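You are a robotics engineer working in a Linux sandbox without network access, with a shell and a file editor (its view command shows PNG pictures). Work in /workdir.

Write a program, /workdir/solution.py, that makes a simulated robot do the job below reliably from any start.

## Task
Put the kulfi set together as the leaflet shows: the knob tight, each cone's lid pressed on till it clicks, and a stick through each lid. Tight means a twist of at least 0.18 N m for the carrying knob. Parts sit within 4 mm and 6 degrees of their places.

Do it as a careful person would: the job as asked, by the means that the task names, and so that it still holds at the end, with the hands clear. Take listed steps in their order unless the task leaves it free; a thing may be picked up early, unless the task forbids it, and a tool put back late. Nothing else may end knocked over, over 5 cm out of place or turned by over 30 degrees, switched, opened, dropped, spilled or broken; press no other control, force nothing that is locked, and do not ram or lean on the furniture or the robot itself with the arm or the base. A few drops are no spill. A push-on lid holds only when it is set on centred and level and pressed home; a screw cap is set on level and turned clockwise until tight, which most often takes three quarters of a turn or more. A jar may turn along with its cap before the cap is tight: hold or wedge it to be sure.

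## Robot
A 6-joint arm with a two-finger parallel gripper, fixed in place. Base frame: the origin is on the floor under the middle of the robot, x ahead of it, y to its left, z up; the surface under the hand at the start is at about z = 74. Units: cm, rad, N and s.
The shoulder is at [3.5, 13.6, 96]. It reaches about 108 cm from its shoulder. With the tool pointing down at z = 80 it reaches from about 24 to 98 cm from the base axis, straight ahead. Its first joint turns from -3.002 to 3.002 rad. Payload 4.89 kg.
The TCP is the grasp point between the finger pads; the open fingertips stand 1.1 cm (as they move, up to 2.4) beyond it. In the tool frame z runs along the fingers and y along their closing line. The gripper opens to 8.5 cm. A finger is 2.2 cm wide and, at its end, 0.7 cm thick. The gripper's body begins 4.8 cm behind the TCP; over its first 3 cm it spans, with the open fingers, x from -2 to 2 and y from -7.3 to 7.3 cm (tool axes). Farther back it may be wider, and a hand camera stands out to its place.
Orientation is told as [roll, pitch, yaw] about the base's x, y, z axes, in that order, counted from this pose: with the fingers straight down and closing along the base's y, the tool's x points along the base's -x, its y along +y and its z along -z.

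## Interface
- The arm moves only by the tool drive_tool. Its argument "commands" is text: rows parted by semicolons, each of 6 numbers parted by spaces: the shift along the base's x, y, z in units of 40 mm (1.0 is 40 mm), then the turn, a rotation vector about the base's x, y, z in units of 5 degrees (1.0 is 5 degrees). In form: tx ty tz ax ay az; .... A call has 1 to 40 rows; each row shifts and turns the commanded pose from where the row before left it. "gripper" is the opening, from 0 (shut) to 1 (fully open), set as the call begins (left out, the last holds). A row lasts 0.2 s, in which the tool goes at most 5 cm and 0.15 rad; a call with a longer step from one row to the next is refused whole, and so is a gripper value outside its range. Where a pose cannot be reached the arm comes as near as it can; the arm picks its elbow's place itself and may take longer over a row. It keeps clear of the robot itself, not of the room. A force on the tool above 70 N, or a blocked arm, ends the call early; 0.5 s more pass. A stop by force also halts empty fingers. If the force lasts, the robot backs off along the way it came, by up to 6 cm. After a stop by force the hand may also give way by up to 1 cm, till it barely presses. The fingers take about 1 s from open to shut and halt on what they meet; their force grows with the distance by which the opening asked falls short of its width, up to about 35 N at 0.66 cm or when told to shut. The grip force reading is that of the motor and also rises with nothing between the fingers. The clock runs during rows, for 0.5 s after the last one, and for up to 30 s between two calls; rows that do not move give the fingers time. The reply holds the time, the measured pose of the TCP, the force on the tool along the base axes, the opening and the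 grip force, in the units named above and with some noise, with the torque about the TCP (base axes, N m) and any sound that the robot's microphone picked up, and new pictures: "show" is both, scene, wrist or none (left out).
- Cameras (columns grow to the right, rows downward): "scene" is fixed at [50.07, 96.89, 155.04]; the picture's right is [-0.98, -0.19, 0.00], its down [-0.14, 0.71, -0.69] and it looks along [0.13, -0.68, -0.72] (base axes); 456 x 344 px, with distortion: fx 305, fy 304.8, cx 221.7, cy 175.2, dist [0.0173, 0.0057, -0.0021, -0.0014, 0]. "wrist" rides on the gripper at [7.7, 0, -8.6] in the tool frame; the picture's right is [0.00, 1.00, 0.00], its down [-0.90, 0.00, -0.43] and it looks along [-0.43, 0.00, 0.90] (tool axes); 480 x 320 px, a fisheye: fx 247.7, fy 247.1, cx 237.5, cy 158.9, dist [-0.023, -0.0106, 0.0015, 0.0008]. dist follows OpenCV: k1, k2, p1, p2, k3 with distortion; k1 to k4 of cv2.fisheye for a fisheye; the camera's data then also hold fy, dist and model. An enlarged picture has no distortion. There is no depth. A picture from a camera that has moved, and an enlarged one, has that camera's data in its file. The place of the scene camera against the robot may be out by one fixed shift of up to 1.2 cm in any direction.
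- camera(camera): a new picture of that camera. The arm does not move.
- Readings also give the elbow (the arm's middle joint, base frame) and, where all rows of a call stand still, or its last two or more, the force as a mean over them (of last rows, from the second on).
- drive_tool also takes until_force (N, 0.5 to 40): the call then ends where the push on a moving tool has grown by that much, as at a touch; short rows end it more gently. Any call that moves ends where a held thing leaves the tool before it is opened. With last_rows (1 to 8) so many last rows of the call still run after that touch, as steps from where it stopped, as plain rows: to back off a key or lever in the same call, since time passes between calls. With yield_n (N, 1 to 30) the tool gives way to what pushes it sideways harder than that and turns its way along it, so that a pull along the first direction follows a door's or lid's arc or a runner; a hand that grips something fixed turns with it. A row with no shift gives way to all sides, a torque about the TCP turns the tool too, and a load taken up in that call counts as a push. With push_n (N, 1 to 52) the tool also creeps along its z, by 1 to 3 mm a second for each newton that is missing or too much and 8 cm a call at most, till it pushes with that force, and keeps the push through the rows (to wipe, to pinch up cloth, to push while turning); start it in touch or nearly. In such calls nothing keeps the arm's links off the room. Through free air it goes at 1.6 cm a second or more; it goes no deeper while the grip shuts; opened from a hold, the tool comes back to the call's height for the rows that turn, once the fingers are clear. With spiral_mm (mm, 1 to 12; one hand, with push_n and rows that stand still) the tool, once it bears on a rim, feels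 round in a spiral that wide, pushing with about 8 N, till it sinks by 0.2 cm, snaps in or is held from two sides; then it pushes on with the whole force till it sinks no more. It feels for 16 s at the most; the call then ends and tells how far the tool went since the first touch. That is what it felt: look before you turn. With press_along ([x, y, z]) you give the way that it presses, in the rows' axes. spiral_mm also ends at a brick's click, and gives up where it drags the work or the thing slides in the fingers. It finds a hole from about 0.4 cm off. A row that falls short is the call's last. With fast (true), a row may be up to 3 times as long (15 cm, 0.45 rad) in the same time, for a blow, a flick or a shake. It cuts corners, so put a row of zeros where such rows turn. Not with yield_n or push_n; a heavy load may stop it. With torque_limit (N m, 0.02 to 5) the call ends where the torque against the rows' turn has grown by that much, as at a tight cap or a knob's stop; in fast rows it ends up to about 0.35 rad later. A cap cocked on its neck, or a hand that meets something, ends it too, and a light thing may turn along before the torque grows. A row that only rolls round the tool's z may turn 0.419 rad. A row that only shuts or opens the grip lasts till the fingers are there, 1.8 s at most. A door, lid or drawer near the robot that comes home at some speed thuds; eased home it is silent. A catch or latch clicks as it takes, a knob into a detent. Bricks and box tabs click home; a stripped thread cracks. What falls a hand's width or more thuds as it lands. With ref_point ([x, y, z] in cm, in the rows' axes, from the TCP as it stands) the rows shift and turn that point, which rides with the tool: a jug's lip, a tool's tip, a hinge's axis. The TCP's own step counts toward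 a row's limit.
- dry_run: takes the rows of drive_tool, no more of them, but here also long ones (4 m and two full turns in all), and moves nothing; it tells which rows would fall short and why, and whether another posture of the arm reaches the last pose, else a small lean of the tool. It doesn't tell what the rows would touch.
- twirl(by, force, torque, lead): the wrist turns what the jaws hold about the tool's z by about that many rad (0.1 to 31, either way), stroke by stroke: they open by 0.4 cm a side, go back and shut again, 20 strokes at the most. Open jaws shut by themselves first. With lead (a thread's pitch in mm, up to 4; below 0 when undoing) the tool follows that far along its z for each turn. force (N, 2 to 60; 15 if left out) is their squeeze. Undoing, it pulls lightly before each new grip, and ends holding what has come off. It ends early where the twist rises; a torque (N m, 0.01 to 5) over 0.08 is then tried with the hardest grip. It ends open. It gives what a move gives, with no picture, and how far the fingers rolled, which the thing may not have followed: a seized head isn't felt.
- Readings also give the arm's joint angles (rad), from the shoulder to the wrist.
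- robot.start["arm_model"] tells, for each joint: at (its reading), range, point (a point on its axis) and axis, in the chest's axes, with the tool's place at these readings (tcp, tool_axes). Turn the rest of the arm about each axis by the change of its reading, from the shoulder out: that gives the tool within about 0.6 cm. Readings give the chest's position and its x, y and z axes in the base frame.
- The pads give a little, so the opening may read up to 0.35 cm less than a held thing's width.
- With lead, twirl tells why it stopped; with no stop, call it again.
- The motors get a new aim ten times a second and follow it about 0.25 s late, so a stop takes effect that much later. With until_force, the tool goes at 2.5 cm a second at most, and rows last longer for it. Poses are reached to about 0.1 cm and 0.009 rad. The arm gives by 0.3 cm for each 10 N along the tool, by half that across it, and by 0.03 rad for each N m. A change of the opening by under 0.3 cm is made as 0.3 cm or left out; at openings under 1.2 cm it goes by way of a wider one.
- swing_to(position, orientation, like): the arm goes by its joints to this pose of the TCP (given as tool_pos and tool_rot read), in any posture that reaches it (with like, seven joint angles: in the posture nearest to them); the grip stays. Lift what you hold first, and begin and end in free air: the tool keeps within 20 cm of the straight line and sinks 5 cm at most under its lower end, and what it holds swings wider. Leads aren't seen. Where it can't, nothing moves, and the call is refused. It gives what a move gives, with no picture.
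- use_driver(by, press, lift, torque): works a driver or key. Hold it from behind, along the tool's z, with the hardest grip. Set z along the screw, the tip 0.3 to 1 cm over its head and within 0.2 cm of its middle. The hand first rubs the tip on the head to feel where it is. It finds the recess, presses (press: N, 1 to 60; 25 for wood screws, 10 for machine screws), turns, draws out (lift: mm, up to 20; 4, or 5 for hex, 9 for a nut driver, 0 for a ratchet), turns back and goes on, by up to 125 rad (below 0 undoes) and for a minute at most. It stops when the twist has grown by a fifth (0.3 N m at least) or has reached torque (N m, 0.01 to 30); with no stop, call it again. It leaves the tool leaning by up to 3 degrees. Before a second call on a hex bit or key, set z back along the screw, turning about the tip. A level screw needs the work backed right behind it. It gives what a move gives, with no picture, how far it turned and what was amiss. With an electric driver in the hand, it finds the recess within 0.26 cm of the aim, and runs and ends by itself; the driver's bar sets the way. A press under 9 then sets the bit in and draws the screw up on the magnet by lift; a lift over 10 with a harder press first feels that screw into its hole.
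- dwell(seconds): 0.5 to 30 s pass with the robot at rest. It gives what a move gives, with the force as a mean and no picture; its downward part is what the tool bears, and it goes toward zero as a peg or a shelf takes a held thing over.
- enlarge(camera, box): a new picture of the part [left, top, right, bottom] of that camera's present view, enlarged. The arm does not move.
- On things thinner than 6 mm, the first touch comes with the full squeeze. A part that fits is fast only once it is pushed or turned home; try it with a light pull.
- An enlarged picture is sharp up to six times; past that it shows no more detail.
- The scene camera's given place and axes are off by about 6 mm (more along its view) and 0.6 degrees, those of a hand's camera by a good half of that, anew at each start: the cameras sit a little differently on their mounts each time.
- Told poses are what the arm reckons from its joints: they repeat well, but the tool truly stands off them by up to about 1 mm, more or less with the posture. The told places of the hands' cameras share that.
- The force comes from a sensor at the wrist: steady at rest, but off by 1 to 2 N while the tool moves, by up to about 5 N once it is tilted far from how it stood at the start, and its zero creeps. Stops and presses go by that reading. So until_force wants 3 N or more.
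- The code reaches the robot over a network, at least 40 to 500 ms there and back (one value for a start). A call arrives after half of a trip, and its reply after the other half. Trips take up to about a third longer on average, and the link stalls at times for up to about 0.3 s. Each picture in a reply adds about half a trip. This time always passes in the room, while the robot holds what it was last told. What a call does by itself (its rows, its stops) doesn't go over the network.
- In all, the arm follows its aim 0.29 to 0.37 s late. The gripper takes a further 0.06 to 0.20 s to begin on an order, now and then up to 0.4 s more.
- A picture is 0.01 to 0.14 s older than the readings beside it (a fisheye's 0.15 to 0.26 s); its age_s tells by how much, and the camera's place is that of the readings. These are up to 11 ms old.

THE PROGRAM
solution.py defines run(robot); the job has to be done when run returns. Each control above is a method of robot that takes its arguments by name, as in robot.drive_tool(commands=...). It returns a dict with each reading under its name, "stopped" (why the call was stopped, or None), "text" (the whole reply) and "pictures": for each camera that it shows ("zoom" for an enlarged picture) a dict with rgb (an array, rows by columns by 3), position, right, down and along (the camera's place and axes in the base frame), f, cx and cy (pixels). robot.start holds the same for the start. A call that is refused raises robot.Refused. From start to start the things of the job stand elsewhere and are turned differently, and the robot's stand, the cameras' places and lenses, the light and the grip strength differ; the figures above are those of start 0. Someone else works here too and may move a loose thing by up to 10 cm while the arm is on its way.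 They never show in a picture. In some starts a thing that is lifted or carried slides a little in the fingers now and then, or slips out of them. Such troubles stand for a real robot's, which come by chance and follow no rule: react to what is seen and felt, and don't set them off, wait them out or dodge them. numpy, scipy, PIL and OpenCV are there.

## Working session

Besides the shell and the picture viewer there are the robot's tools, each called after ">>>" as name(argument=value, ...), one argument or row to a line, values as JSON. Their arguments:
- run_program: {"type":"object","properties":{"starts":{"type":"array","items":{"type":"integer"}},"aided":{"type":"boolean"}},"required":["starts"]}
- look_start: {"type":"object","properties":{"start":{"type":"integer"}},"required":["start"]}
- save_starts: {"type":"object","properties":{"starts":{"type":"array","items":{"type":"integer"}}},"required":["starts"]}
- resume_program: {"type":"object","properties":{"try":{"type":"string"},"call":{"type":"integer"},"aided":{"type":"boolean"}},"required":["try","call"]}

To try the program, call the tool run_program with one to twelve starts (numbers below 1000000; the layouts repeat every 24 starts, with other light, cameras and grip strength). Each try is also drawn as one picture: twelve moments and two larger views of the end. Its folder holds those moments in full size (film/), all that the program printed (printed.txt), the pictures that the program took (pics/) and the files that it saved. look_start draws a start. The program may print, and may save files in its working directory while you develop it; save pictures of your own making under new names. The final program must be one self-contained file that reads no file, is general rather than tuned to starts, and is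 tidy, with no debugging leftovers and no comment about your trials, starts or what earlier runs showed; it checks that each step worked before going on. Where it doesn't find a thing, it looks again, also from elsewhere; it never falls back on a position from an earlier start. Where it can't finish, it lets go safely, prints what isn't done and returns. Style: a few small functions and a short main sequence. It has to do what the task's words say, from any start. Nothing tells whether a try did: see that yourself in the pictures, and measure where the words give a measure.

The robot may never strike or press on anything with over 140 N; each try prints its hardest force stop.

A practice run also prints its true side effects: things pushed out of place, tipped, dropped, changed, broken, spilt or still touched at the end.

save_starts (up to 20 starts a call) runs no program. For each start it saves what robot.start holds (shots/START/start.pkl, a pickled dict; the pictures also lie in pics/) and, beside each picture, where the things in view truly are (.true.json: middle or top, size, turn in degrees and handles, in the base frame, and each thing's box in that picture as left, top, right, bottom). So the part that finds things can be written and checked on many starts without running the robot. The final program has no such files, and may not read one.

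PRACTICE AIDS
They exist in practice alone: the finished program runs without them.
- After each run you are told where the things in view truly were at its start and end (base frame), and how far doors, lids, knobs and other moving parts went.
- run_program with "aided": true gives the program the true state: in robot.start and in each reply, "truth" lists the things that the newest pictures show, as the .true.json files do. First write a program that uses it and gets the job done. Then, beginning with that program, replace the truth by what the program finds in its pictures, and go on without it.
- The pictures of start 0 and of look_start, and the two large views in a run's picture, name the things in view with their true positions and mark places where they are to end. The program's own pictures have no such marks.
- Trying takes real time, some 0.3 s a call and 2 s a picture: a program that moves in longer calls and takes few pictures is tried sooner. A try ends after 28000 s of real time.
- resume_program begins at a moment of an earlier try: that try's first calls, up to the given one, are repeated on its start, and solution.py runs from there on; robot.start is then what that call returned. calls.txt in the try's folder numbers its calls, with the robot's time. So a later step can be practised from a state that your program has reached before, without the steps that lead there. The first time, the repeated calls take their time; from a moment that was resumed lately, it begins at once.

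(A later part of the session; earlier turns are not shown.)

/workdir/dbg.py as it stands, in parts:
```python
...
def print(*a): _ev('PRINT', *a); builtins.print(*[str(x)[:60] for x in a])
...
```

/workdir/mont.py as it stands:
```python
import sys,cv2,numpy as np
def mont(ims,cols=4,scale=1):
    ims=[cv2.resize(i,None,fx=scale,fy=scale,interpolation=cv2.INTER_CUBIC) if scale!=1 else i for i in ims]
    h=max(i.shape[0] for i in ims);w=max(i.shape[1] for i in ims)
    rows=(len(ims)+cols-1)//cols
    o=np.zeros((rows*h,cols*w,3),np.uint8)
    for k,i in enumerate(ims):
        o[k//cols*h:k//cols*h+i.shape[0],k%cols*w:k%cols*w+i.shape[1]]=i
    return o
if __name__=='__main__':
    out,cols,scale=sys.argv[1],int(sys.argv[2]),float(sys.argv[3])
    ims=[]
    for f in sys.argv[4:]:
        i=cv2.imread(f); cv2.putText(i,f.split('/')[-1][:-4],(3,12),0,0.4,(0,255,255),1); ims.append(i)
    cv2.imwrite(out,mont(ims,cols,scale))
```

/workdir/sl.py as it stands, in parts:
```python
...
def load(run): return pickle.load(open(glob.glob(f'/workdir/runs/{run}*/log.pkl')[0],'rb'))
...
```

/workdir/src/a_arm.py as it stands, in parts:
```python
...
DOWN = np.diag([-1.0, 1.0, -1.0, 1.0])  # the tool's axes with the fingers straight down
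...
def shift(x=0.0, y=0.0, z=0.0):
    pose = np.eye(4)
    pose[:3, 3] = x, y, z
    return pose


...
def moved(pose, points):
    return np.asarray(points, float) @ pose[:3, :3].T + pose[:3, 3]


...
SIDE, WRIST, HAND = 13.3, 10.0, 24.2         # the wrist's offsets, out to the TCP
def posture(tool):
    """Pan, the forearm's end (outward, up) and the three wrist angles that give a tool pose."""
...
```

```bash
cd /workdir; cat src/f_job.py; cat mk.py; cat dbg.py
```

```text
# ---------------------------------------------------------------- knowing what is where

CLEAR = TABLE + 17.0  # a level above everything that stands on the table


class Scene:
    """The things on the table and how they are found."""

    def __init__(self, robot):
        self.arm = Arm(robot)
        self.eye = Eye(self.arm)
        self.base = self.survey = None
        self.walls = np.zeros((0, 4))
        self.loose = None                 # the things that are not fitted yet
        self.fitted = []                  # the kind and the seat of each part that is in its place
        self.hold = self.held = None      # how the part in the hand is held, and its pose in the tool's axes

    def things(self):
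        return [Thing(BASE, self.base)] + [Thing(kind, self.base @ seat) for kind, seat in self.fitted] + (self.loose or [])

    def free_seats(self, kind):
        return [seat for seat in SEATS[kind] if not any(seat is taken for _, taken in self.fitted)]

    def in_seat(self, kind, pose, seat):
        goal = self.base @ seat
        return apart(goal, pose) < 0.9 and abs(goal[2, 3] - pose[2, 3]) < 1.0 and pose[2, 2] > 0.98

    def obstacles(self, but=None):
        return np.r_[[cylinder for thing in self.things() if thing is not but for cylinder in thing.cylinders()], self.walls]

    def travel(self, goal):
        """Takes the hand to a pose, keeping it and its load above everything on the way."""
        hang = 3.0
        if self.hold:
            below = self.arm.tool[2, 3] - moved(self.arm.tool @ self.held, self.hold.outlines[0])[:, 2].min()
            hang = max(hang, below, norm(self.held[:3, 3]) + 1.0)
        self.arm.travel(goal, CLEAR + hang)

    def circle(self, point, radius):
        """Enlarged pictures of a place from four sides."""
        views = []
        frame = shift(*point[:2], TABLE) @ turn(z=np.arctan2(point[1], point[0] - AXIS))
        for spin, back in ((-1.5, 9), (0, 9), (0, -8), (1.5, 9)):
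            goals = [raised(frame @ shift(-inward) @ turn(z=spin) @ shift(-back) @ DOWN, TABLE + 25) for inward in range(0, 25, 6)]
            self.travel(next((goal for goal in goals if clearance(goal, 8.5, self.obstacles()) > 2), goals[-1]))
            views.append(self.eye.zoom(np.r_[ring(radius, point[2] - 2, *point[:2]), ring(radius, point[2] + 3, *point[:2])]))
        return views

    def look_around(self):
        """Looks over the whole table and finds the base and, with an empty hand, every loose part."""
        views = []
        if not self.hold:
            self.arm.move(raised(self.arm.aim, CLEAR + 3))
            self.arm.grip(8.5)
        for distance, bearing, lean in LOOKOUTS:
            self.travel(shift(AXIS) @ turn(z=bearing) @ shift(distance, 0, TABLE + 34) @ turn(y=-lean) @ DOWN)
            views.append(self.eye.wide())
        if self.eye.table_colour is None:
            self.eye.table_colour = np.median([view.picture['rgb'][40:190, 120:360] for view in views[:6]], (0, 1, 2))
        self.survey = Survey(views)
        close = self.find_base()
        if not self.hold:
            doubtful = self.find_standing()
            self.walls = self.survey.walls(self.things() + doubtful)
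            for kind in SEATS:
                for _ in range(len(self.free_seats(kind)) - sum(thing.kind is kind for thing in self.loose)):
                    self.hunt(kind, close, doubtful)

    def find_base(self):
        """Finds the base, by the rack once that is on it. Gives the close pictures that it took."""
        kind, seat = (RACK, SEATS[RACK][0]) if self.fitted else (BASE, np.eye(4))
        found = self.survey.find(kind, kind.material, moved(seat, kind.outlines[0])[:, 2].max(), 1, rest=seat, least=0.05)
        if self.base is None:
            if not found:
                raise Trouble('the base is not to be seen')
            self.base = self.eye.calibrate(found[0])
            return []
        for guess in found + [self.base @ seat]:
            views = self.circle(guess[:3, 3] + (0, 0, 6), 12)
            pose, share = fit(views, kind, guess, FLAT, spans=WIDE_SPANS[1:])
            if share > 0.25:
                self.base = nearest_alike(kind, pose, self.base) @ inv(seat)
                break
        return views

    def find_standing(self):
        """Finds the parts that stand on the table. Those that are new in their places are given back as doubtful."""
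        before, self.loose = self.loose, []

        def find(kind, material, height, **how):
            poses = self.survey.find(kind, material, height, len(self.free_seats(kind)), self.things(), **how)
            self.loose += [Thing(kind, pose) for pose in poses]

        find(RACK, 'teal', 4.0)
        find(LID, 'orange', 1.0, least=0.3)
        blocks = [(block, [fit(self.survey.views, STICK_IN_BLOCK, block @ shift(x, y, 0.5), LEANING) for x, y in SOCKETS])
                  for block in self.survey.find(BLOCK, 'wood', 2.5, 3, self.things(), least=0.15)]
        if blocks:
            block, fits = max(blocks, key=lambda each: sum(share for _, share in each[1] if share > 0.3))
            fits = sorted(fits, key=lambda result: -result[1])[:len(self.free_seats(STICK))]
            self.loose += [Thing(BLOCK, block)] + [Thing(STICK, stood_up(pose)) for pose, share in fits if share > 0.3]
        find(CONE, 'dark', 8.2)
        find(KNOB, 'dark', 1.8)
        doubtful = [thing for thing in self.loose if before is not None and thing.kind is not BLOCK and not any(
            old.kind is thing.kind and old.stands() and apart(old.pose, thing.pose) < 1.5 for old in before)]
        self.loose = [thing for thing in self.loose if thing not in doubtful]
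        return doubtful

    def hunt(self, kind, close, doubtful):
        """Looks for a part that has fallen or was moved: in a free seat, where one seemed to stand, then anywhere."""
        for seat in self.free_seats(kind) if close else []:
            pose, share = fit(close, STICK_IN_LID if kind is STICK else kind, self.base @ seat, FREE)
            if share > 0.5 and self.in_seat(kind, pose, seat) and all(apart(pose, thing.pose) > 1 for thing in self.loose):
                return self.loose.append(Thing(kind, pose))
        whole, best = WHOLE[kind], (None, 0.4)
        points = [moved(thing.pose, whole.outlines[0]).mean(0) for thing in doubtful if thing.kind is kind]
        for point in points[:1] + list(self.survey.clues(whole, self.things() + doubtful)):
            views = self.circle(point, np.ptp(whole.outlines[0], axis=0).max() / 2 + 3.5)
            best = max(best, self.survey.search(views, whole, point, self.things()), key=lambda result: result[1])
            if best[1] > 0.65:
                break
        if points:
            doubtful.remove(next(thing for thing in doubtful if thing.kind is kind))
        if best[0] is not None:
            self.loose.append(Thing(kind, best[0]))


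def stood_up(pose):
    """The pose of a stick that leans in its hole, if it stood upright."""
    return shift(*moved(pose, (0, 0, 1.5))[:2], TABLE + 0.5) @ turn(z=heading(pose))


# ---------------------------------------------------------------- taking a part and setting it down

class Job(Scene):
    """The steps that all parts have in common."""

    def free_spot(self):
        return self.survey.free_spot(self.things())

    def resting_places(self, kind):
        """The poses of a part that stands in a free place, and those of one that lies there."""
        spot = self.free_spot()
        return [[spot @ turn(z=k * np.pi / 4) @ rest for k in range(1 if upright(rest) and kind.turns > 2 else 8)]
                for rest in RESTS[kind.name][:2]]

    def hover(self, tool, width):
        """Takes the empty hand to above a pose."""
        self.arm.move(raised(self.arm.aim, CLEAR + 3))
        if abs(self.arm.width - width) > 0.3:
            self.arm.grip(width)
        self.travel(shift(z=HOVER) @ tool)

    def descend(self, tool):
        self.arm.move(shift(z=HOVER - 1) @ tool)
        self.arm.feel(tool, force=6.0, step=0.5)
        if self.arm.tool[2, 3] > tool[2, 3] + 0.6:
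            raise Trouble('the hand met something on its way down')

    def measure(self, thing, hold):
        """The pose of a loose part, from close by."""
        if hold is STICK and thing.stands():
            leans = [thing.pose @ shift(z=1.5) @ turn(x, y) @ shift(z=-1.5) for x, y in product((-0.06, 0, 0.06), repeat=2)]
            return stood_up(self.eye.measure(STICK_IN_BLOCK, thing.pose, LEANING, least=0.6, others=leans))
        return self.eye.measure(hold, thing.pose, FLAT, least=0.45 if thing.stands() else 0.2)

    def pick(self, thing, hold, tool):
        """Takes a part with a hand pose, after looking from above and again just before the fingers close."""
        arm, offset = self.arm, inv(thing.pose) @ tool
        self.loose.remove(thing)
        self.hover(tool, hold.opening)
        thing.pose = self.measure(thing, hold)
        tool = thing.pose @ offset
        self.descend(tool)
        pose = self.measure(thing, hold)
        if apart(pose @ offset, tool) > 0.6:
            raise Trouble('it has moved')
        arm.grip(0)
        self.hold, self.held = hold, inv(arm.tool) @ pose
        if not hold.width * 0.5 < arm.width < hold.width + 0.6:
            self.let_go()
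            raise Trouble('the fingers did not close on it')
        arm.move(shift(z=4) @ tool, step=1.5)

    def check_hold(self):
        if not self.hold or self.arm.width < self.hold.width * 0.5:
            self.hold = None
            raise Trouble('it is not in the fingers')

    def let_go(self):
        self.hold = None
        self.arm.grip(self.arm.width + 1.2)

    def fetch(self, kind, goal):
        """Takes a fallen part of a kind, else the nearest. One that cannot go straight to its goal is set down in a free place."""
        for thing in sorted((thing for thing in self.loose if thing.kind is kind),
                            key=lambda thing: (thing.stands(), apart(thing.pose, shift(AXIS)))):
            cylinders = self.obstacles(but=thing)
            holds = [kind, WHOLE[kind]] if upright(thing.pose) else [WHOLE[kind]]
            if kind in holds or kind is STICK:
                tool = choose_grasp(thing, kind, [goal], cylinders, LEANS[:1] if kind is KNOB else LEANS)
                if tool is not None:
                    return self.pick(thing, kind, tool)
            for goals, hold in product(self.resting_places(kind), holds):
                tool = choose_grasp(thing, hold, goals, cylinders, LEANS)
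                if tool is not None:
                    self.pick(thing, hold, tool)
                    pose = self.put_down()
                    return self.loose.append(Thing(kind, pose)) if hold is kind and upright(pose) else self.look_around()
        raise Trouble('none is in sight and in reach')

    def carry(self, goals, height):
        """Brings the held part to a height above one of some goals, and gives that goal."""
        tool = setting_down(self.hold, self.held, goals, self.obstacles())[1]
        if tool is None:
            raise Trouble('there is no room to put it')
        self.travel(shift(z=height) @ tool)
        self.check_hold()
        return tool @ self.held

    def inspect(self):
        """Sees how the held part lies in the fingers."""
        slacks = (SWINGING,) if self.hold is STICK else (FLAT, FREE)
        self.held = inv(self.arm.tool) @ self.eye.measure(self.hold, self.arm.tool @ self.held, *slacks)

    def sight(self, kind, pose, least=0.3):
        """Measures a fitted part, past the one in the fingers."""
        aim = self.arm.aim
        if aim[2, 2] > -0.93:
            self.travel(shift(*pose[:2, 3], aim[2, 3] + 3) @ turn(z=heading(aim @ DOWN)) @ DOWN)
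        return self.eye.measure(kind, pose, FLAT, least=least)

    def check_base(self):
        """Finds the base anew by the rack on it."""
        self.base = self.sight(RACK, self.base @ SEATS[RACK][0], least=0.2) @ inv(SEATS[RACK][0])

    def lower(self, goal, free, caught=np.inf):
        """Sets the held part straight down on its goal, by touch from a height on. Gives how far above it it stopped.

        Where it is caught higher than it should be, it is eased in by a light push, and then by feeling round.
        """
        arm = self.arm
        tool = nearest_alike(self.hold, goal, arm.tool @ self.held) @ inv(self.held)
        arm.move(shift(z=max(arm.tool[2, 3] - tool[2, 3], free + 1.5)) @ tool, shift(z=free + 0.5) @ tool, step=2.0)
        arm.aim = arm.tool  # so that the next move takes out what the arm fell short
        arm.move(shift(z=free) @ tool)
        touched = arm.feel(shift(z=-1.5) @ tool)
        if arm.tool[2, 3] - tool[2, 3] > caught:
            arm.feel(shift(z=-1.0) @ tool, force=8.0, step=0.2)
        if arm.tool[2, 3] - tool[2, 3] > caught:
            arm.spiral()
        self.check_hold()
        if not touched:
            raise Trouble('it met nothing')
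        return arm.tool[2, 3] - tool[2, 3]

    def put_down(self):
        """Sets the held part on the table in a free place, upright if it can be. Gives its pose."""
        places = self.resting_places(self.hold)
        goal = self.carry(next((goals for goals in places if setting_down(
            self.hold, self.held, goals, self.obstacles())[1] is not None), []), 4.5)
        self.inspect()
        self.lower(goal, 3.0)
        self.let_go()
        self.arm.withdraw(HOVER)
        return goal

    def confirm(self, kind, seat):
        """Draws the hand back and checks that a part is in its place."""
        goal = self.base @ seat
        self.arm.withdraw(HOVER)
        pose = self.eye.measure(STICK_IN_LID if kind is STICK else kind, goal, LEANING if kind is STICK else FLAT, FREE)
        if not self.in_seat(kind, pose, seat) or abs(goal[2, 3] - pose[2, 3]) > 0.45:
            raise Trouble('it is not in its place')
        self.fitted.append((kind, seat))

    def recover(self, thorough):
        """Backs off after a trouble. Unless it is to be thorough, a part still in the hand gets another try as it is."""
        self.arm.drive([], rest=3)
        if self.hold and self.arm.width < self.hold.width * 0.5:
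            self.hold = None
        if self.hold in SEATS and not thorough:
            return
        if self.hold and self.hold is not STICK:
            self.put_down()
        self.arm.withdraw(2.0)
        self.look_around()


# ---------------------------------------------------------------- the leaflet's steps

def place_rack(job, seat):
    goal = job.carry([job.base @ seat], 11.5)
    job.inspect()
    if job.lower(goal, 8.0, caught=2.2) > 2.2:
        raise Trouble('it did not go down the post')
    job.let_go()


def place_knob(job, seat):
    job.carry([job.base @ seat], 6.0)
    job.inspect()
    job.check_base()
    if not 0.3 < job.lower(job.base @ seat, 2.8, caught=1.0) < 1.0:
        raise Trouble('it did not go onto the thread')


def tighten_knob(job, seat):
    arm = job.arm
    if not job.hold:
        tool = choose_grasp(Thing(KNOB, job.base @ seat @ shift(z=0.4)), KNOB, [job.base @ seat], job.obstacles(), LEANS[:1])
        job.hover(tool, KNOB.opening)
        job.descend(tool)
    job.hold = None
    for _ in range(5):
        arm.read(arm.robot.twirl(by=31, lead=1.25, torque=0.27))
        arm.aim = arm.tool
        if 'rose to the torque' in arm.reply['text']:
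            return
    raise Trouble('it does not get tight')


def place_cone(job, seat):
    job.carry([job.base @ seat], 9.5)
    job.inspect()
    job.check_base()
    if job.lower(job.base @ seat, 6.0) > 1.8:
        raise Trouble('it did not go into its hole')
    job.let_go()


def place_lid(job, seat):
    job.carry([job.base @ seat], 13.0)
    job.inspect()
    goal = job.sight(CONE, job.base @ seat @ shift(z=-7.4)) @ shift(z=7.4)
    if job.lower(goal, 2.0, caught=0.65) > 0.65:
        raise Trouble('it did not go onto its cone')
    job.hold = None
    job.arm.grip(2.3)


def press_lid(job, seat):
    """Presses a lid home with a fingertip on each side of its boss."""
    arm = job.arm
    presses = alike(LID, job.base @ seat @ shift(z=1.1 + fingertip(2.3)))
    press = max(presses, key=lambda pose: (pose @ DOWN)[:3, 0] @ arm.tool[:3, 0]) @ DOWN
    job.hover(press, 2.3)
    lid = job.eye.measure(LID, job.base @ seat @ shift(z=0.15), FLAT, FREE)
    press[:2, 3] = lid[:2, 3]
    arm.move(shift(z=1.5) @ press)
    arm.sounds = ''
    for _ in range(2):
        arm.feel(shift(z=-0.3) @ press, step=0.15)
    if arm.tool[2, 3] > press[2, 3] + 0.33:
        arm.move(shift(z=0.2) @ arm.aim)
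        arm.grip(0)
        job.hold, job.held = LID, inv(arm.tool) @ shift(*lid[:2, 3], arm.tool[2, 3] - 3.7) @ turn(z=heading(lid))
        raise Trouble('it sits askew')
    unloaded = arm.force[2]
    while 'snap' not in arm.sounds:
        if arm.force[2] - unloaded > 46 or arm.aim[2, 3] < press[2, 3] - 3.2:
            raise Trouble('it did not click')
        arm.drive(arm.path([shift(z=-0.25) @ arm.aim], 0.13))


def place_stick(job, seat):
    arm = job.arm
    spot = job.carry([job.free_spot()], 5.0)
    slid = job.lower(spot, 3.5)  # the table shows how far the stick has slid in the fingers
    job.held = job.held @ shift(z=-slid)
    arm.move(shift(z=1.5) @ arm.aim)
    job.inspect()
    job.carry([job.base @ seat], 14.5)
    goal = job.sight(LID, job.base @ seat @ shift(z=7.0)) @ shift(z=-7.0)
    for offset in (0, 0.5, -0.5, 1.0, -1.0):
        across = turn(z=heading(arm.tool @ DOWN)) @ (offset, 0, 0, 0)  # the camera is least sure along its line of sight
        if job.lower(shift(*across[:3]) @ goal, 12.0) < 3.0:
            return job.let_go()
        arm.move(shift(z=4.0) @ arm.aim)
    raise Trouble('it did not go through its lid')


STEPS = [(RACK, place_rack, None), (KNOB, place_knob, tighten_knob), (CONE, place_cone, None),
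         (LID, place_lid, press_lid), (STICK, place_stick, None)]


def install(job, kind, place, fasten):
    """Fits one more part of a kind. One that was found in a seat already is only fastened there."""
    found = [(thing, seat) for thing in job.loose for seat in job.free_seats(kind)
             if thing.kind is kind and job.in_seat(kind, thing.pose, seat)]
    if found and not job.hold:
        thing, seat = found[0]
        job.loose.remove(thing)
        job.hover(grasp_over(job, thing), kind.opening)
    else:
        seat = job.free_seats(kind)[0]
        for _ in range(4):
            if not job.hold:
                job.fetch(kind, job.base @ seat)
        job.check_hold()
        place(job, seat)
    if fasten:
        fasten(job, seat)
    job.confirm(kind, seat)


def grasp_over(job, thing):
    return shift(*moved(thing.pose, (0, 0, thing.kind.grip))) @ turn(z=posture(job.base @ DOWN)[0]) @ DOWN


def persist(job, kind, place, fasten):
    """Tries to fit a part until it is in its place."""
    for attempt in range(8):
        try:
            if attempt or job.loose is None:
                job.recover(thorough=attempt % 3 == 0)
            return install(job, kind, place, fasten)
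        except (Trouble, job.arm.robot.Refused) as trouble:
            print(f'{kind.name}: {trouble}')
    raise Trouble(f'a {kind.name} could not be fitted')


def run(robot):
    job = Job(robot)
    try:
        for kind, place, fasten in STEPS:
            while job.free_seats(kind):
                persist(job, kind, place, fasten)
        print('The kulfi set is put together.')
    except Trouble as trouble:
        print(f'Not done: {trouble}.')
    job.arm.move(raised(job.arm.aim, TABLE + 34))
# python3 mk.py                      -> dev build
# python3 mk.py RUNDIR CALL [extra]  -> dev build that resumes with the state known at that call; extra = python lines
import sys,glob,pickle,re,numpy as np
src=''.join(open(f).read() for f in sorted(glob.glob('src/*.py')))+open('dbg.py').read()
if len(sys.argv)>2:
    d,call=sys.argv[1],int(sys.argv[2]); L=pickle.load(open(f'runs/{d}/log.pkl','rb')); S=L.get('states') or {}
    names=['rack','knob']+['cone']*6+['lid']*6+['stick']*6
    if S and 'loose' in next(iter(S.values())): st=dict(S[max(k for k in S if k<=call)])
    else:
        n=max([0]+[k for k,v in S.items() if v['call']<=call]); s0=L['surveys'][0]
        st=dict(S[n]) if n else dict(base=s0['base'],mount=s0['mount'],table=s0['table'])
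        st['fitted']=[(k,names[:i].count(k)) for i,k in enumerate(names[:n])]; loose=[]
        for l in open(f'runs/{d}/events.txt'):
            w=l.split()
            if int(w[0][1:])>call: break
            if w[2]=='SURVEY': loose=[({x[0]:x for x in names+['block']}[m[0]],float(m[1]),float(m[2])) for m in re.findall(r'(\w)\*?\((-?\d+),(-?\d+)\)',l)]
            if w[2]=='pick': x,y,_=map(float,w[4].split(',')); loose=[t for t in loose if not(t[0]==w[3] and np.hypot(t[1]-x,t[2]-y)<1.5)]
        st['loose']=[(k,np.array([[1,0,0,x],[0,1,0,y],[0,0,1,74],[0,0,0,1.]])) for k,x,y in loose]
    st['call']=call
    plain=lambda o: o.round(6).tolist() if isinstance(o,np.ndarray) else [plain(x) for x in o] if isinstance(o,(list,tuple)) else o
    src+='_RESUME = '+repr({k:plain(v) for k,v in st.items()})+'\n'
    src+='\n'.join(sys.argv[3:])+'\n'
elif len(sys.argv)>1: src+=sys.argv[1]+'\n'
open('solution.py','w').write(src); compile(src,'s','exec')


# ================================================================ dev logging
import pickle, time as _time, traceback, builtins
_LOG = []; _EV = []; _J = {}; _CALLS = []; _RESUME = None; _DROPS = {}; _STOP_AFTER = 99
np.set_printoptions(precision=2, suppress=True, linewidth=200)
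def _f(a, n=2): return ','.join(f'{x:.{n}f}' for x in np.ravel(a))
def _ev(*a):
    _EV.append(f"[{_J.get('n', 0)} t{_J['job'].arm.reply['time_s'] if 'job' in _J else 0:.0f}] " + ' '.join(str(x) for x in a))
def _vname(k): return [n for n, v in globals().items() if v is k][0] if k in SEATS or k in (BASE, BLOCK, STICK_IN_BLOCK, STICK_IN_LID) else f'WHOLE[{k.name.upper()}]'
def _pack(v):
    p = dict(v.picture); p['rgb'] = cv2.imencode('.jpg', p['rgb'], [1, 96, cv2.IMWRITE_JPEG_SAMPLING_FACTOR, cv2.IMWRITE_JPEG_SAMPLING_FACTOR_444])[1]
    return dict(pic=p, tool=v.tool, width=v.width, mount=v.eye.mount, table=v.eye.table_colour)
class _Robot:
    def __init__(s, r):
        s._r = r; s.start = r.start; s.Refused = r.Refused
        if not r.start.get('pictures', {}).get('wrist'): s.start = dict(r.start, pictures=s.camera(camera='wrist')['pictures'])
    def __getattr__(s, k):
        f = getattr(s._r, k)
        def g(**a):
            _J['n'] = _J.get('n', 0) + 1
            r = f(**a)
            if 'tool_pos' in r: _CALLS.append((_J['n'], k, {x: y for x, y in a.items() if x != 'commands'}, {x: r.get(x) for x in ('time_s', 'tool_pos', 'tool_rot', 'ft_force', 'width', 'stopped', 'heard')}))
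            if k == 'twirl': _ev('twirl', _f(r['tool_pos']), _f(r['torque']), r['text'].split('\n')[-1][:70])
            elif k == 'drive_tool' and (r['stopped'] or r.get('heard')):
                why = r['stopped'] or ''
                _ev('touch' if 'as was asked' in why else 'SPIRAL' if 'spiral_mm' in a else 'left' if 'left the tool' in why and r['width'] > 1 else 'STOP' if why else 'sound', _f(r['tool_pos']), _f(r['ft_force'], 0), r['width'], r.get('heard') or '', '' if 'as was asked' in why else why[11:65])
            return r
        return g
_fit = fit
def fit(*a, **k):
    r = _fit(*a, **k); _J.setdefault('fits', []).append(r); _J['view'] = a[0][0]; return r
_measure = Eye.measure
def _m(self, kind, guess, *slacks, **k):
    _J['fits'] = []
    try: return _measure(self, kind, guess, *slacks, **k)
    finally:
        if _J['fits']:
            fits = _J['fits']; per = len(fits) // len(slacks); best = int(np.argmax([s - 0.08 * (i // per) for i, (_, s) in enumerate(fits)]))
            pose, share = fits[best]; v = _J['view']; piv = shift(z=kind.grip if kind is not STICK else 0)
            g = gap(inv(v.tool) @ guess @ piv, inv(v.tool) @ pose @ piv); tag = traceback.extract_stack()[-2].name
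            _ev(f'#{len(_LOG)} {tag} {kind.name} q={share:.2f}' + ('F' if best >= per else ''), _f(pose[:3, 3]), 'd', _f(g[:3]), _f(np.degrees(g[3:]), 0))
            _LOG.append(dict(_pack(v), kind=kind.name, var=_vname(kind), material=kind.material, guess=guess, pose=pose, share=share, slacks=slacks, tag=tag, call=_J['n']))
Eye.measure = _m
def _things(L): return [(t.kind.name, t.pose) for t in L]
_search = Survey.search
def _s(self, views, kind, point, known):
    r = _search(self, views, kind, point, known)
    _J.setdefault('hunts', []).append(dict(views=[_pack(v) for v in views], kind=kind.name, point=point, known=_things(known), result=r, survey=len(_J.get('surveys', []))))
    _ev('HUNT', len(_J['hunts']) - 1, kind.name, _f(point, 1), f'q={r[1]:.2f}', _f(r[0][:3, 3], 1), 'axis', _f(r[0][:3, 2])); return r
Survey.search = _s
def _state(self): _J.setdefault('states', {})[_J['n']] = dict(base=self.base, mount=self.eye.mount, table=self.eye.table_colour, n=len(self.fitted), loose=_things(self.loose or []), fitted=[(k.name, [s is x for x in SEATS[k]].index(True)) for k, s in self.fitted])
_look = Scene.look_around
def _l(self):
    old = self.survey
    try: _look(self)
    finally:
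        if self.survey is not old:
            _J.setdefault('surveys', []).append(dict(views=[dict(pic=v.picture, tool=v.tool, width=v.width) for v in self.survey.views], mount=self.eye.mount, table=self.eye.table_colour, base=self.base, fitted=[(k.name, s) for k, s in self.fitted], loose=_things(self.loose or [])))
            _ev('SURVEY', ' '.join(f"{t.kind.name[0]}{'' if t.stands() else '*'}({t.pose[0, 3]:.0f},{t.pose[1, 3]:.0f})" for t in self.loose or [])); _state(self)
Scene.look_around = _l
_pick = Job.pick
def _p(self, thing, hold, tool):
    _ev('pick', _vname(hold), _f(thing.pose[:3, 3], 1), 'tilt', round(float(np.degrees(np.arccos(-tool[2, 2].clip(-1, 1))))), 'spin', posture(tool)[5].round(1), 'room', round(clearance(tool, hold.opening, self.obstacles(thing)), 1))
    try: _pick(self, thing, hold, tool); _ev('width', self.arm.width)
    finally: _state(self)
    _J['picks'] = _J.get('picks', 0) + 1
    if _J['picks'] in _DROPS: _DROPS[_J['picks']](self)
Job.pick = _p
def _drop(dx, dy, z=None, tilt=0, absolute=False):
    def f(job):
        at = shift(dx, dy, TABLE) if absolute else job.base @ shift(dx, dy)
        hang = job.arm.tool[2, 3] - (job.arm.tool @ job.held)[2, 3]
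        job.travel(shift(*at[:2, 3], TABLE + (z or 17) + hang) @ turn(z=heading(job.arm.aim @ DOWN)) @ turn(y=-tilt) @ DOWN)
        job.arm.grip(job.arm.width + 2); job.arm.drive([], rest=8); job.hold = None; _ev('DROPPED', _f(job.arm.tool[:3, 3], 1)); raise Trouble('dropped on purpose')
    return f
_lower = Job.lower
def _lo(self, goal, *a, **k):
    r = _lower(self, goal, *a, **k); _ev('lowered', self.hold.name if goal[2, 3] > TABLE + 0.9 and upright(goal) else 'table', f'{r:.2f}', 'off', _f((self.arm.tool @ self.held)[:2, 3] - goal[:2, 3])); return r
Job.lower = _lo
_conf = Job.confirm
def _cf(self, kind, seat):
    _conf(self, kind, seat); _ev('FITTED', len(self.fitted)); _state(self)
    if len(self.fitted) >= _STOP_AFTER: raise SystemExit
Job.confirm = _cf
_init = Scene.__init__
def _i(self, robot):
    _init(self, robot); _J['job'] = self
    if _RESUME:
        K = {k.name: k for k in (*SEATS, BLOCK)}; A = np.array
        self.base, self.eye.mount, self.eye.table_colour = A(_RESUME['base']), A(_RESUME['mount']), A(_RESUME['table'])
        self.fitted = [(K[n], SEATS[K[n]][i]) for n, i in _RESUME['fitted']]
        self.loose = [Thing(K[n], A(p)) for n, p in _RESUME['loose']]; _J['n'] = _RESUME['call'] + _J.get('n', 0)
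        self.recover(True)
Scene.__init__ = _i
def print(*a): _ev('PRINT', *a); builtins.print(*[str(x)[:60] for x in a])
_run = run
def run(robot):
    t0 = _time.time()
    try: _run(_Robot(robot))
    except SystemExit: pass
    except Exception: _ev(traceback.format_exc()); builtins.print(traceback.format_exc()[-300:])
    finally:
        _ev('real', round(_time.time() - t0)); open('events.txt', 'w').write('\n'.join(_EV) + '\n')
        pickle.dump(dict(log=_LOG, surveys=_J.get('surveys'), calls=_CALLS, states=_J.get('states'), hunts=_J.get('hunts')), open('log.pkl', 'wb'))
```

```bash
cd /workdir; ls runs | tail -15; cat ev.py; cat runs/024_start74/events.txt | cut -c1-200
```

```text
022_start63
022_start64
023_start65
023_start66
023_start67
023_start68
023_start69
023_start70
023_start71
023_start72
023_start73
023_start74
023_start75
023_start76
024_start74
# python3 ev.py RUN : anomalies of each start ; ev.py RUN START from to : raw events by call number
import sys,glob,re
run=sys.argv[1]
if len(sys.argv)>2:
    for l in open(glob.glob(f'/workdir/runs/{run}_start{sys.argv[2]}/events.txt')[0]):
        m=re.match(r'\[(\d+) ',l)
        if not m or int(sys.argv[3])<=int(m[1])<=int(sys.argv[4]): print(l.rstrip()[:230])
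    sys.exit()
NOM={'rack':(-.2,.25),'knob':(.6,1),'cone':(-.2,.2),'lid':(0,.35),'stick':(-.25,.25)}
for f in sorted(glob.glob(f'/workdir/runs/{run}*/events.txt'),key=lambda f:(f.split('/')[-2][:3],int(f.split('start')[1].split('/')[0]))):
    print('==',f.split('/')[-2]); n=0
    for l in open(f):
        w=l.split(); show=False
        if not l.startswith('['): show=True
        elif w[2]=='SURVEY':
            n+=1; c=''.join(sorted(x.split('(')[0] for x in w[3:])); show=n>1 or c!='bcccccckllllllrssssss'
        elif w[2] in('PRINT','STOP','SPIRAL'): show=True
        elif w[2]=='CAL': show=w[3]=='rack'
        elif w[2]=='sound': show=w[-1]!='snap'
        elif w[2]=='lowered': show=not NOM[w[3]][0]<float(w[4])<NOM[w[3]][1]
        elif w[2]=='pick': show=int(w[6])>24
        elif w[2][0]=='#':
            d=[abs(float(x)) for x in w[8].split(',')]; q=float(w[5][2:6])
            show='F' in w[5] or q<(.55 if w[3]!='check_base' else .35) or max(d)>(.9 if w[4]=='stick' else .45 if w[3]=='measure' else .28)
        if show: print(' ',l.rstrip()[:200])
[460 t1228] HUNT 0 stick 80.5,49.4,79.2 q=0.11 81.6,41.5,74.2 axis 0.07,1.00,0.00
[468 t1249] HUNT 1 stick 83.2,46.8,74.3 q=0.13 77.9,43.6,74.2 axis 0.77,0.63,0.00
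[476 t1272] HUNT 2 stick 35.2,60.8,74.3 q=0.78 30.6,65.1,74.2 axis 0.75,-0.66,0.00
[476 t1272] SURVEY b(83,50) s(85,54) s(81,54) s(85,49) s*(31,65)
[476 t1272] pick STICK 30.6,65.1,74.2 tilt 42 spin -1.2 room 1.5
[480 t1287] #0 measure stick q=1.00 29.62,65.95,74.20 d 0.96,-0.00,0.87 0,-0,-0
[483 t1293] #1 measure stick q=1.00 29.60,65.97,74.20 d 0.02,-0.00,0.02 -0,0,0
[485 t1298] width 0.36
[490 t1317] PRINT stick: it met nothing
[495 t1332] PRINT stick: it met nothing
[500 t1346] PRINT stick: it met nothing
[531 t1423] SURVEY b(83,50) s(85,54) s(81,54) s(85,49)
[535 t1435] touch 42.69,56.82,87.10 0,2,4 0.36  
[535 t1439] lowered table -0.02 off 0.04,-0.01
[537 t1440] #2 inspect stick q=0.98 44.54,58.45,75.48 d -0.07,0.01,0.07 -0,-0,0
[540 t1453] #3 sight lid q=0.91 39.31,27.18,82.40 d -0.07,0.07,0.00 -0,-0,0
[544 t1474] PRINT stick: it met nothing
[549 t1488] touch 42.68,56.82,87.11 0,2,4 0.36  
[549 t1492] lowered table -0.01 off 0.03,0.03
[551 t1494] #4 inspect stick q=1.00 44.42,58.40,75.46 d -0.00,-0.02,0.00 -0,-0,0
[554 t1506] #5 sight lid q=0.91 39.29,27.16,82.40 d -0.04,0.06,-0.00 -0,0,1
[558 t1527] PRINT stick: it met nothing
[560 t1528] STOP 42.63,56.89,99.94 -0,2,3 0.0 thud row 34: the held thing left the tool; the commanded po
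[560 t1536] PRINT stick: stopped in row 34: the held thing left the tool; the commanded pose is now the measured one
[561 t1536] sound 42.63,56.89,99.95 -0,2,3 0.0 thud 
[609 t1663] HUNT 3 stick 80.8,49.6,79.2 q=0.10 81.2,41.6,74.2 axis 0.11,0.99,0.00
[617 t1684] HUNT 4 stick 83.6,46.8,74.3 q=0.14 89.1,52.4,74.2 axis -0.86,-0.51,0.00
[625 t1706] HUNT 5 stick 53.6,60.4,74.3 q=0.80 59.1,62.0,74.2 axis -0.97,-0.24,0.00
[625 t1706] SURVEY b(83,50) s(85,54) s(81,54) s(85,49) s*(59,62)
[625 t1706] pick STICK 59.1,62.0,74.2 tilt 34 spin 2.6 room 2.0
[629 t1719] #6 measure stick q=1.00 60.03,62.35,74.20 d 0.79,-0.16,0.54 0,-0,-0
[632 t1725] #7 measure stick q=1.00 60.06,62.35,74.20 d 0.02,-0.00,0.01 -0,0,0
[634 t1730] width 0.36
[639 t1748] PRINT stick: it met nothing
[644 t1764] PRINT stick: it met nothing
[644 t1764] PRINT Not done: a stick could not be fitted.
[645 t1766] real 728
```

```bash
cd /workdir; cat dev.py sl.py sv.py; python3 - <<'E'
import pickle
L=pickle.load(open('runs/024_start74/log.pkl','rb'))
for c in L['calls']:
    if 480<=c[0]<=562: print(c[0],c[1],{k:v for k,v in c[2].items() if k!='box'},c[3]['tool_pos'],c[3]['tool_rot'],c[3]['ft_force'],c[3]['width'],(c[3]['stopped'] or '')[:50])
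E
```

```text
import pickle, glob, types, sys, time
import numpy as np, cv2
from mont import mont
src=''.join(open(f).read() for f in sorted(glob.glob('/workdir/src/*.py')))
exec(compile(src,'src','exec'),globals())
np.set_printoptions(precision=3,suppress=True,linewidth=200)
def fake_eye(table, mount=np.eye(4)):
    e=types.SimpleNamespace(arm=types.SimpleNamespace(),mount=mount,table_colour=np.array(table,float)); return e
def mkview(e,l,width=8.5):
    T=shift(*l['tool_pos']); T[:3,:3]=Rotation.from_euler('xyz',l['tool_rot']).as_matrix()@DOWN[:3,:3]
    e.arm.tool=T; e.arm.width=l.get('width',width); return View(e,l['pic'])
def draw(v,kind,pose,im=None,col=(0,255,0),label=''):
    im=v.picture['rgb'][...,::-1].copy() if im is None else im
    for c in kind.outlines:
        P,N=silhouette(moved(inv(v.camera)@pose,c)); s=v.shows(P)
        for u,w,k in zip(*pixels(v.picture,P),s):
            if abs(u)<2000 and abs(w)<2000: cv2.circle(im,(int(u*16),int(w*16)),14,col if k else (255,0,255),-1,cv2.LINE_AA,4)
    if label: cv2.putText(im,label,(3,14),0,0.5,(0,255,255),1)
    return im
def survey(s):
    L=pickle.load(open(f'/workdir/runs/{"006" if s<36 else "016"}_start{s}/log.pkl','rb'))
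    T={}
    for l in L['log']:
        for t in l['truth']: T[(t['name'],tuple(t['centre']))]=t
    return L,list(T.values())
def tpose(t,z=TABLE): return shift(*t['centre'][:2],z)@turn(z=np.radians(t['yaw']))
def xyw(p): return np.r_[p[:3,3],np.degrees(np.arctan2(p[1,0],p[0,0]))]
# python3 sl.py RUN idx... : overlays of logged measurements -> v/a.png
from dev import *
KINDS={k.name:k for k in (BASE,RACK,KNOB,CONE,LID,STICK,BLOCK)}
def load(run): return pickle.load(open(glob.glob(f'/workdir/runs/{run}*/log.pkl')[0],'rb'))
def lview(l,mount=None,table=None):
    e=fake_eye(l.get('table',table),l.get('mount',mount)); e.arm.tool=l['tool']; e.arm.width=l['width']
    p=dict(l['pic'])
    if p['rgb'].ndim<3: p['rgb']=cv2.imdecode(p['rgb'],1)
    return View(e,p)
def lkind(l):
    k=KINDS[l['kind']]
    if 'var' in l: return eval(l['var'])
    return WHOLE[k] if k is CONE and l['material']=='steel' else k
if __name__=='__main__':
    L=load(sys.argv[1])['log']; ims=[]
    for i in map(int,sys.argv[2:]):
        l=L[i]; v=lview(l); ims.append(draw(v,lkind(l),l['pose'],label=f"{i} {l['kind']} {l['tag']} {l['share']:.2f}"))
    cv2.imwrite('v/a.png',mont(ims,4,0.75))
import json,os
def LL(run,s): return pickle.load(open(f'/workdir/runs/{run}_start{s}/log.pkl','rb'))
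def zooms(run,s,L=None,n=6):
    L=L or LL(run,s); S=L['surveys'][0]; e=fake_eye(S['table']); V=[]
    calls=[c for c in L['calls']]; lens=S['views'][0]
    on_tool=inv(lens['tool'])@camera_pose(lens['pic'])
    for f in sorted(glob.glob(f'/workdir/runs/{run}_start{s}/pics/*zoom*.json'))[:n]:
        p=json.load(open(f)); p['rgb']=cv2.imread(f[:-4]+'png')[...,::-1].copy()
        e.arm.tool=camera_pose(p)@inv(on_tool); e.arm.width=8.5; V.append(View(e,p))
    return V
# all surveys as lists of Views
from sl import *
def old(s):
    L,T=survey(s)
    e=fake_eye(np.median([l['pic']['rgb'][40:190,120:360] for l in L['log'][:6]],(0,1,2)))
    V=[mkview(e,l) for l in L['log']]
    t=[t for t in T if t['name']=='carrier base'][0]
    Z=[mkview(e,l) for l in L.get('zooms',[])] or V
    fit(Z,BASE,tpose(t),FLAT,mount_slack=(.5,.5,.5,.01,.01,.01),spans=(1.5,1,.6,.3,.15,.12))
    return V
def new(d,k=0):
    S=pickle.load(open(f'/workdir/runs/{d}/log.pkl','rb'))['surveys'][k]
    V=[lview(l,S['mount'],S['table']) for l in S['views']]
    for v in V: v.eye=V[0].eye
    return V
def allsv(pat='0[2-9][0-9]'):
    for s in range(24,48): yield str(s),old(s)
    for f in sorted(glob.glob(f'/workdir/runs/{pat}_start*/log.pkl')):
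        d=f.split('/')[-2]
        try: yield d,new(d)
        except Exception as e: pass
def abl(v):
    rgb=cv2.GaussianBlur(v.picture['rgb'].astype(np.float32),(0,0),.7)
    r,g,b=np.moveaxis(np.log((rgb+8)/(v.eye.table_colour+8)),-1,0); return np.dstack([g-r,g-b,g])
def sample(V,P):
    o=[]
    for v in V:
        q=moved(inv(v.camera),P); q=q[v.shows(q)&(norm(q,axis=1)<50)]; c,r=pixels(v.picture,q); o.append(abl(v)[r.round().astype(int),c.round().astype(int)])
    return np.vstack(o)
def plot(sets,ax,title,n=480):
    im=np.full((n,n,3),255,np.uint8); f=lambda x,y:((np.asarray(x)-ax[0])/(ax[1]-ax[0])*n,(ax[3]-np.asarray(y))/(ax[3]-ax[2])*n)
    for t in np.arange(-2,2.01,.2):
        u,w=f(t,t); cv2.line(im,(int(u),0),(int(u),n),(220,)*3); cv2.line(im,(0,int(w)),(n,int(w)),(220,)*3)
        cv2.putText(im,f'{t:.1f}',(int(u),n-3),0,.35,(0,0,0)); cv2.putText(im,f'{t:.1f}',(0,int(w)),0,.35,(0,0,0))
    for x,y,c in sets:
        u,w=f(x,y); k=(u>0)&(u<n-1)&(w>0)&(w<n-1); im[w[k].astype(int),u[k].astype(int)]=c
    cv2.putText(im,title,(40,15),0,.5,(0,0,0)); return im
481 drive_tool {} [39.39, 57.33, 82.43] [-0.004, 0.738, -0.715] [3.3, 0.7, 0.2] 2.23 
482 drive_tool {'until_force': 6.0} [39.47, 57.36, 76.5] [-0.002, 0.738, -0.723] [2.3, 0.8, 3.3] 2.23 
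484 drive_tool {'gripper': 0.0} [39.52, 57.38, 76.51] [0.0, 0.735, -0.723] [3.7, 1.0, 3.2] 0.36 
485 drive_tool {} [39.43, 57.31, 80.44] [-0.002, 0.733, -0.723] [2.9, 0.5, 0.0] 0.36 
486 drive_tool {} [42.54, 14.13, 103.27] [0.091, -0.682, -0.517] [-3.3, 0.9, 2.7] 0.36 
487 drive_tool {} [39.63, 8.86, 92.77] [0.005, -0.838, -0.527] [-4.3, 0.6, 3.2] 0.36 
488 drive_tool {} [39.62, 8.85, 92.77] [0.003, -0.838, -0.527] [-4.3, 0.5, 2.8] 0.36 
489 drive_tool {} [39.62, 8.85, 92.76] [0.003, -0.838, -0.527] [-4.5, 0.8, 3.2] 0.36 
490 drive_tool {'until_force': 4.0} [39.61, 8.85, 92.65] [0.003, -0.838, -0.527] [-4.2, 0.6, 3.3] 0.36 
491 drive_tool {} [39.61, 8.84, 92.65] [0.003, -0.838, -0.527] [-4.3, 0.5, 3.1] 0.36 
492 drive_tool {} [39.56, 8.83, 99.21] [0.003, -0.838, -0.527] [-4.0, 0.5, 3.7] 0.36 
493 drive_tool {} [39.6, 8.85, 98.17] [0.003, -0.838, -0.527] [-4.5, 0.5, 3.6] 0.36 
494 drive_tool {} [39.67, 8.84, 92.75] [0.003, -0.838, -0.527] [-4.3, 0.8, 3.6] 0.36 
495 drive_tool {'until_force': 4.0} [39.66, 8.82, 92.62] [0.003, -0.838, -0.527] [-4.3, 0.5, 3.2] 0.36 
496 drive_tool {} [39.66, 8.82, 92.62] [0.003, -0.838, -0.527] [-4.0, 0.4, 3.3] 0.36 
497 drive_tool {} [39.65, 8.83, 99.13] [0.003, -0.838, -0.527] [-4.5, 0.1, 3.4] 0.36 
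498 drive_tool {} [39.67, 8.84, 98.08] [0.003, -0.838, -0.527] [-4.8, 0.4, 3.7] 0.36 
499 drive_tool {} [39.68, 8.87, 92.85] [0.003, -0.838, -0.527] [-4.5, 0.8, 3.6] 0.36 
500 drive_tool {'until_force': 4.0} [39.68, 8.86, 92.65] [0.003, -0.838, -0.527] [-4.6, 0.3, 3.1] 0.36 
501 drive_tool {} [39.67, 8.85, 92.65] [0.003, -0.838, -0.527] [-4.3, 0.4, 3.4] 0.36 
502 drive_tool {} [39.66, 8.82, 94.68] [0.007, -0.834, -0.523] [-4.0, 0.7, 2.8] 0.36 
503 drive_tool {} [40.69, -10.45, 114.08] [-0.072, -0.054, -0.353] [-0.5, 0.1, 0.0] 0.36 
504 drive_tool {} [39.84, -12.35, 115.11] [0.002, 0.005, -0.347] [-0.1, 0.2, 0.0] 0.36 
506 drive_tool {} [40.4, 10.62, 112.69] [0.001, 0.003, 0.299] [-0.3, -1.1, 0.2] 0.36 
508 drive_tool {} [29.34, 32.55, 111.16] [0.004, 0.002, 0.946] [0.0, -0.6, 0.4] 0.36 
510 drive_tool {} [47.84, 43.06, 110.06] [-0.002, 0.0, 0.804] [-0.2, 0.0, 0.4] 0.36 
512 drive_tool {} [63.63, 16.53, 109.46] [0.002, -0.003, 0.283] [-0.1, 0.2, 0.2] 0.36 
514 drive_tool {} [64.16, -14.85, 109.04] [0.004, -0.002, -0.253] [-0.2, 0.1, 0.5] 0.36 
516 drive_tool {} [83.49, -19.77, 108.67] [0.005, -0.171, -0.253] [-1.3, -0.1, 0.8] 0.36 
518 drive_tool {} [85.54, 7.96, 108.49] [0.002, -0.171, 0.103] [-0.3, -0.3, 1.1] 0.36 
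520 drive_tool {} [77.99, 34.8, 108.33] [-0.002, -0.168, 0.452] [-0.1, 0.0, 0.5] 0.36 
522 drive_tool {} [61.71, 57.4, 108.26] [0.002, -0.167, 0.796] [0.6, -0.1, 0.7] 0.36 
524 drive_tool {} [39.87, 37.57, 99.08] [0.002, -0.002, -0.843] [-0.2, -0.1, 1.1] 0.36 
526 drive_tool {} [38.77, 25.34, 99.12] [-0.002, 0.0, 0.656] [0.1, 0.2, 1.0] 0.36 
528 drive_tool {} [52.24, 35.75, 99.05] [-0.002, 0.0, 0.656] [0.2, 0.1, 0.8] 0.36 
530 drive_tool {} [50.88, 23.38, 99.03] [0.0, 0.003, 2.157] [0.0, -0.3, 1.0] 0.36 
532 drive_tool {} [42.71, 56.82, 92.19] [0.0, -0.838, 0.785] [0.3, 2.0, 3.2] 0.36 
533 drive_tool {} [42.69, 56.81, 91.17] [0.0, -0.838, 0.785] [0.2, 2.3, 3.2] 0.36 
534 drive_tool {} [42.69, 56.82, 90.65] [0.0, -0.838, 0.785] [0.0, 2.2, 3.3] 0.36 
535 drive_tool {'until_force': 4.0} [42.69, 56.82, 87.1] [0.0, -0.839, 0.785] [0.2, 2.4, 3.8] 0.36 stopped in row 15: the force on the tool changed b
536 drive_tool {} [42.73, 56.81, 88.57] [0.0, -0.838, 0.786] [0.1, 2.1, 2.7] 0.36 
538 drive_tool {} [37.09, 26.16, 103.07] [0.0, -0.827, 0.458] [-1.4, 1.7, 3.7] 0.36 
539 drive_tool {} [39.21, 27.09, 106.08] [0.007, 0.002, 0.445] [-0.1, -0.2, 0.3] 0.36 
541 drive_tool {} [37.21, 26.26, 101.01] [0.009, -0.826, 0.438] [-1.7, 1.9, 3.8] 0.36 
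542 drive_tool {} [37.17, 26.32, 100.51] [-0.007, -0.827, 0.459] [-1.2, 1.6, 3.7] 0.36 
543 drive_tool {'until_force': 4.0} [37.13, 26.32, 94.85] [-0.007, -0.827, 0.459] [-1.3, 1.9, 3.6] 0.36 
544 drive_tool {'until_force': 4.0} [37.13, 26.32, 94.85] [-0.007, -0.827, 0.459] [-1.3, 2.2, 3.6] 0.36 
545 drive_tool {} [37.13, 26.32, 94.85] [-0.007, -0.827, 0.459] [-1.4, 1.8, 3.6] 0.36 
546 drive_tool {} [42.66, 56.94, 99.92] [-0.01, -0.829, 0.794] [-0.1, 2.1, 3.3] 0.36 
547 drive_tool {} [42.64, 56.87, 96.33] [-0.01, -0.829, 0.794] [-0.3, 2.3, 3.7] 0.36 
548 drive_tool {} [42.67, 56.84, 90.56] [0.002, -0.831, 0.785] [0.3, 2.2, 3.4] 0.36 
549 drive_tool {'until_force': 4.0} [42.68, 56.82, 87.11] [0.002, -0.833, 0.785] [0.1, 2.1, 3.9] 0.36 stopped in row 15: the force on the tool changed b
550 drive_tool {} [42.68, 56.82, 88.57] [0.002, -0.831, 0.785] [0.3, 2.0, 2.8] 0.36 
552 drive_tool {} [37.13, 26.23, 103.01] [0.003, -0.829, 0.454] [-1.2, 2.1, 3.7] 0.36 
553 drive_tool {} [39.27, 27.1, 105.97] [-0.002, 0.003, 0.454] [-0.2, -0.3, 0.6] 0.36 
555 drive_tool {} [37.14, 26.29, 101.03] [-0.007, -0.824, 0.448] [-1.4, 1.6, 3.5] 0.36 
556 drive_tool {} [37.11, 26.3, 100.48] [0.007, -0.831, 0.433] [-1.3, 2.0, 3.7] 0.36 
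557 drive_tool {'until_force': 4.0} [37.13, 26.31, 94.88] [0.007, -0.831, 0.433] [-1.4, 1.9, 3.5] 0.36 
558 drive_tool {'until_force': 4.0} [37.13, 26.31, 94.88] [0.007, -0.831, 0.433] [-1.6, 2.1, 3.6] 0.36 
559 drive_tool {} [37.13, 26.31, 94.88] [0.007, -0.831, 0.433] [-1.5, 1.9, 3.6] 0.36 
560 drive_tool {} [42.63, 56.89, 99.94] [-0.004, -0.836, 0.789] [-0.1, 2.2, 3.4] 0.0 stopped in row 34: the held thing left the tool; t
561 drive_tool {} [42.63, 56.89, 99.95] [-0.003, -0.834, 0.789] [-0.2, 2.3, 3.4] 0.0 
562 drive_tool {} [42.63, 56.88, 101.97] [-0.003, -0.834, 0.789] [-0.4, 2.0, 3.0] 0.0 
```

```bash
cd /workdir; python3 - <<'E'
from dev import *
def T(p,r):
    t=shift(*p); t[:3,:3]=Rotation.from_euler('xyz',r).as_matrix()@DOWN[:3,:3]; return t
for p,r in [([39.62, 8.85, 92.65],[0.003, -0.838, -0.527]),([37.13, 26.32, 94.85],[-0.007, -0.827, 0.459]),([42.69, 56.82, 87.1],[0.0, -0.839, 0.785])]:
    t=T(p,r); q=posture(t); print(q, 'dist',np.hypot(q[1],q[2]-96), moved(t,(0,0,-HAND)))
import pickle,glob
# smallest distance reached otherwise
best=[]
for f in glob.glob('runs/02[1-3]*/log.pkl'):
    L=pickle.load(open(f,'rb'))
    for c in L.get('calls',[]):
        if c[3].get('tool_pos') is None: continue
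        q=posture(T(c[3]['tool_pos'],c[3]['tool_rot'])); best.append((np.hypot(q[1],q[2]-96),*q[1:]))
best=np.array(sorted(best)); print(best[:10]); print(best[np.argsort(best[:,1])[:10]])
import json
s=pickle.load(open(glob.glob('shots/*/start.pkl')[0],'rb')); print(s['arm_model'])
E
grep -n "" runs/024_start74/calls.txt | sed -n 486,492p | cut -c1-300
```

```text
[  0.228  13.837 102.533  -0.682  -0.532  -0.561] dist 15.30125958497832 [ 24.036  17.834 108.839]
[  0.3    13.09  103.914  -0.821   0.11    0.108] dist 15.296579211962607 [ 21.09   18.582 111.235]
[ 0.805 41.703 95.832 -0.839 -0.015 -0.013] dist 41.70350945810655 [ 29.954  44.094 103.271]
[[ 21.195  20.369 101.86    0.003   0.002   0.01 ]
 [ 21.198  20.369 101.87    0.003   0.002   0.01 ]
 [ 21.351  20.536 101.842   0.002  -0.003  -0.065]
 [ 21.354  20.536 101.852   0.002  -0.003  -0.065]
 [ 21.553  20.755 101.812  -0.003  -0.002  -0.083]
 [ 21.556  20.755 101.822  -0.003  -0.002  -0.083]
 [ 21.673  20.871 101.84    0.002  -0.      0.128]
 [ 21.673  20.871 101.84    0.002  -0.      0.128]
 [ 22.579  20.327 105.83    0.003   0.002   0.01 ]
 [ 22.682  20.436 105.842  -0.002  -0.004  -0.065]]
[[ 23.912  20.224 108.758  -0.005   0.002  -0.067]
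 [ 22.579  20.327 105.83    0.003   0.002   0.01 ]
 [ 21.195  20.369 101.86    0.003   0.002   0.01 ]
 [ 21.198  20.369 101.87    0.003   0.002   0.01 ]
 [ 23.602  20.394 107.88    0.003   0.002   0.009]
 [ 22.682  20.436 105.842  -0.002  -0.004  -0.065]
 [ 24.163  20.47  108.84    0.003   0.002   0.016]
 [ 23.697  20.515 107.862   0.002  -0.003  -0.064]
 [ 21.351  20.536 101.842   0.002  -0.003  -0.065]
 [ 21.354  20.536 101.852   0.002  -0.003  -0.065]]
{'at': [-0.5154, -0.0178, 0.0, 1.64375, 1.627, 1.57045, -0.5147], 'range': [[-2.96706, 2.96706], [-1.65806, 1.95477], [0.0, 0.0], [0.03491, 2.86234], [-1.15192, 4.76475], [-2.96706, 2.96706], [-3.05433, 3.05433]], 'point': [[6.0, 0.0, 0.0], [12.8, 12.01, 0.0], [12.8, 12.01, 0.0], [5.69, 0.98, 42.49], [39.74, -18.31, 40.33], [46.0, -7.26, 40.33], [54.71, -12.19, 30.34]], 'axis': [[0.0, 0.0, 1.0], [0.4928, 0.8701, 0.0], [0.0, 0.0, 0.0], [0.4928, 0.8701, 0.0], [-0.4928, -0.8701, 0.0], [-0.8701, 0.4928, -0.0011], [0.0011, -0.0002, -1.0]], 'slides': [False, False, False, False, False, False, False], 'tcp': [54.73, -12.19, 16.14], 'tool_axes': [[-1.0, 0.0006, -0.0011], [0.0006, 1.0, -0.0002], [0.0011, -0.0002, -1.0]]}
486:486 1307.0 s drive_tool
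487:487 1309.6 s drive_tool
488:488 1311.0 s drive_tool
489:489 1312.1 s drive_tool
490:490 1316.9 s drive_tool
491:491 1318.5 s drive_tool
492:492 1322.1 s drive_tool
```

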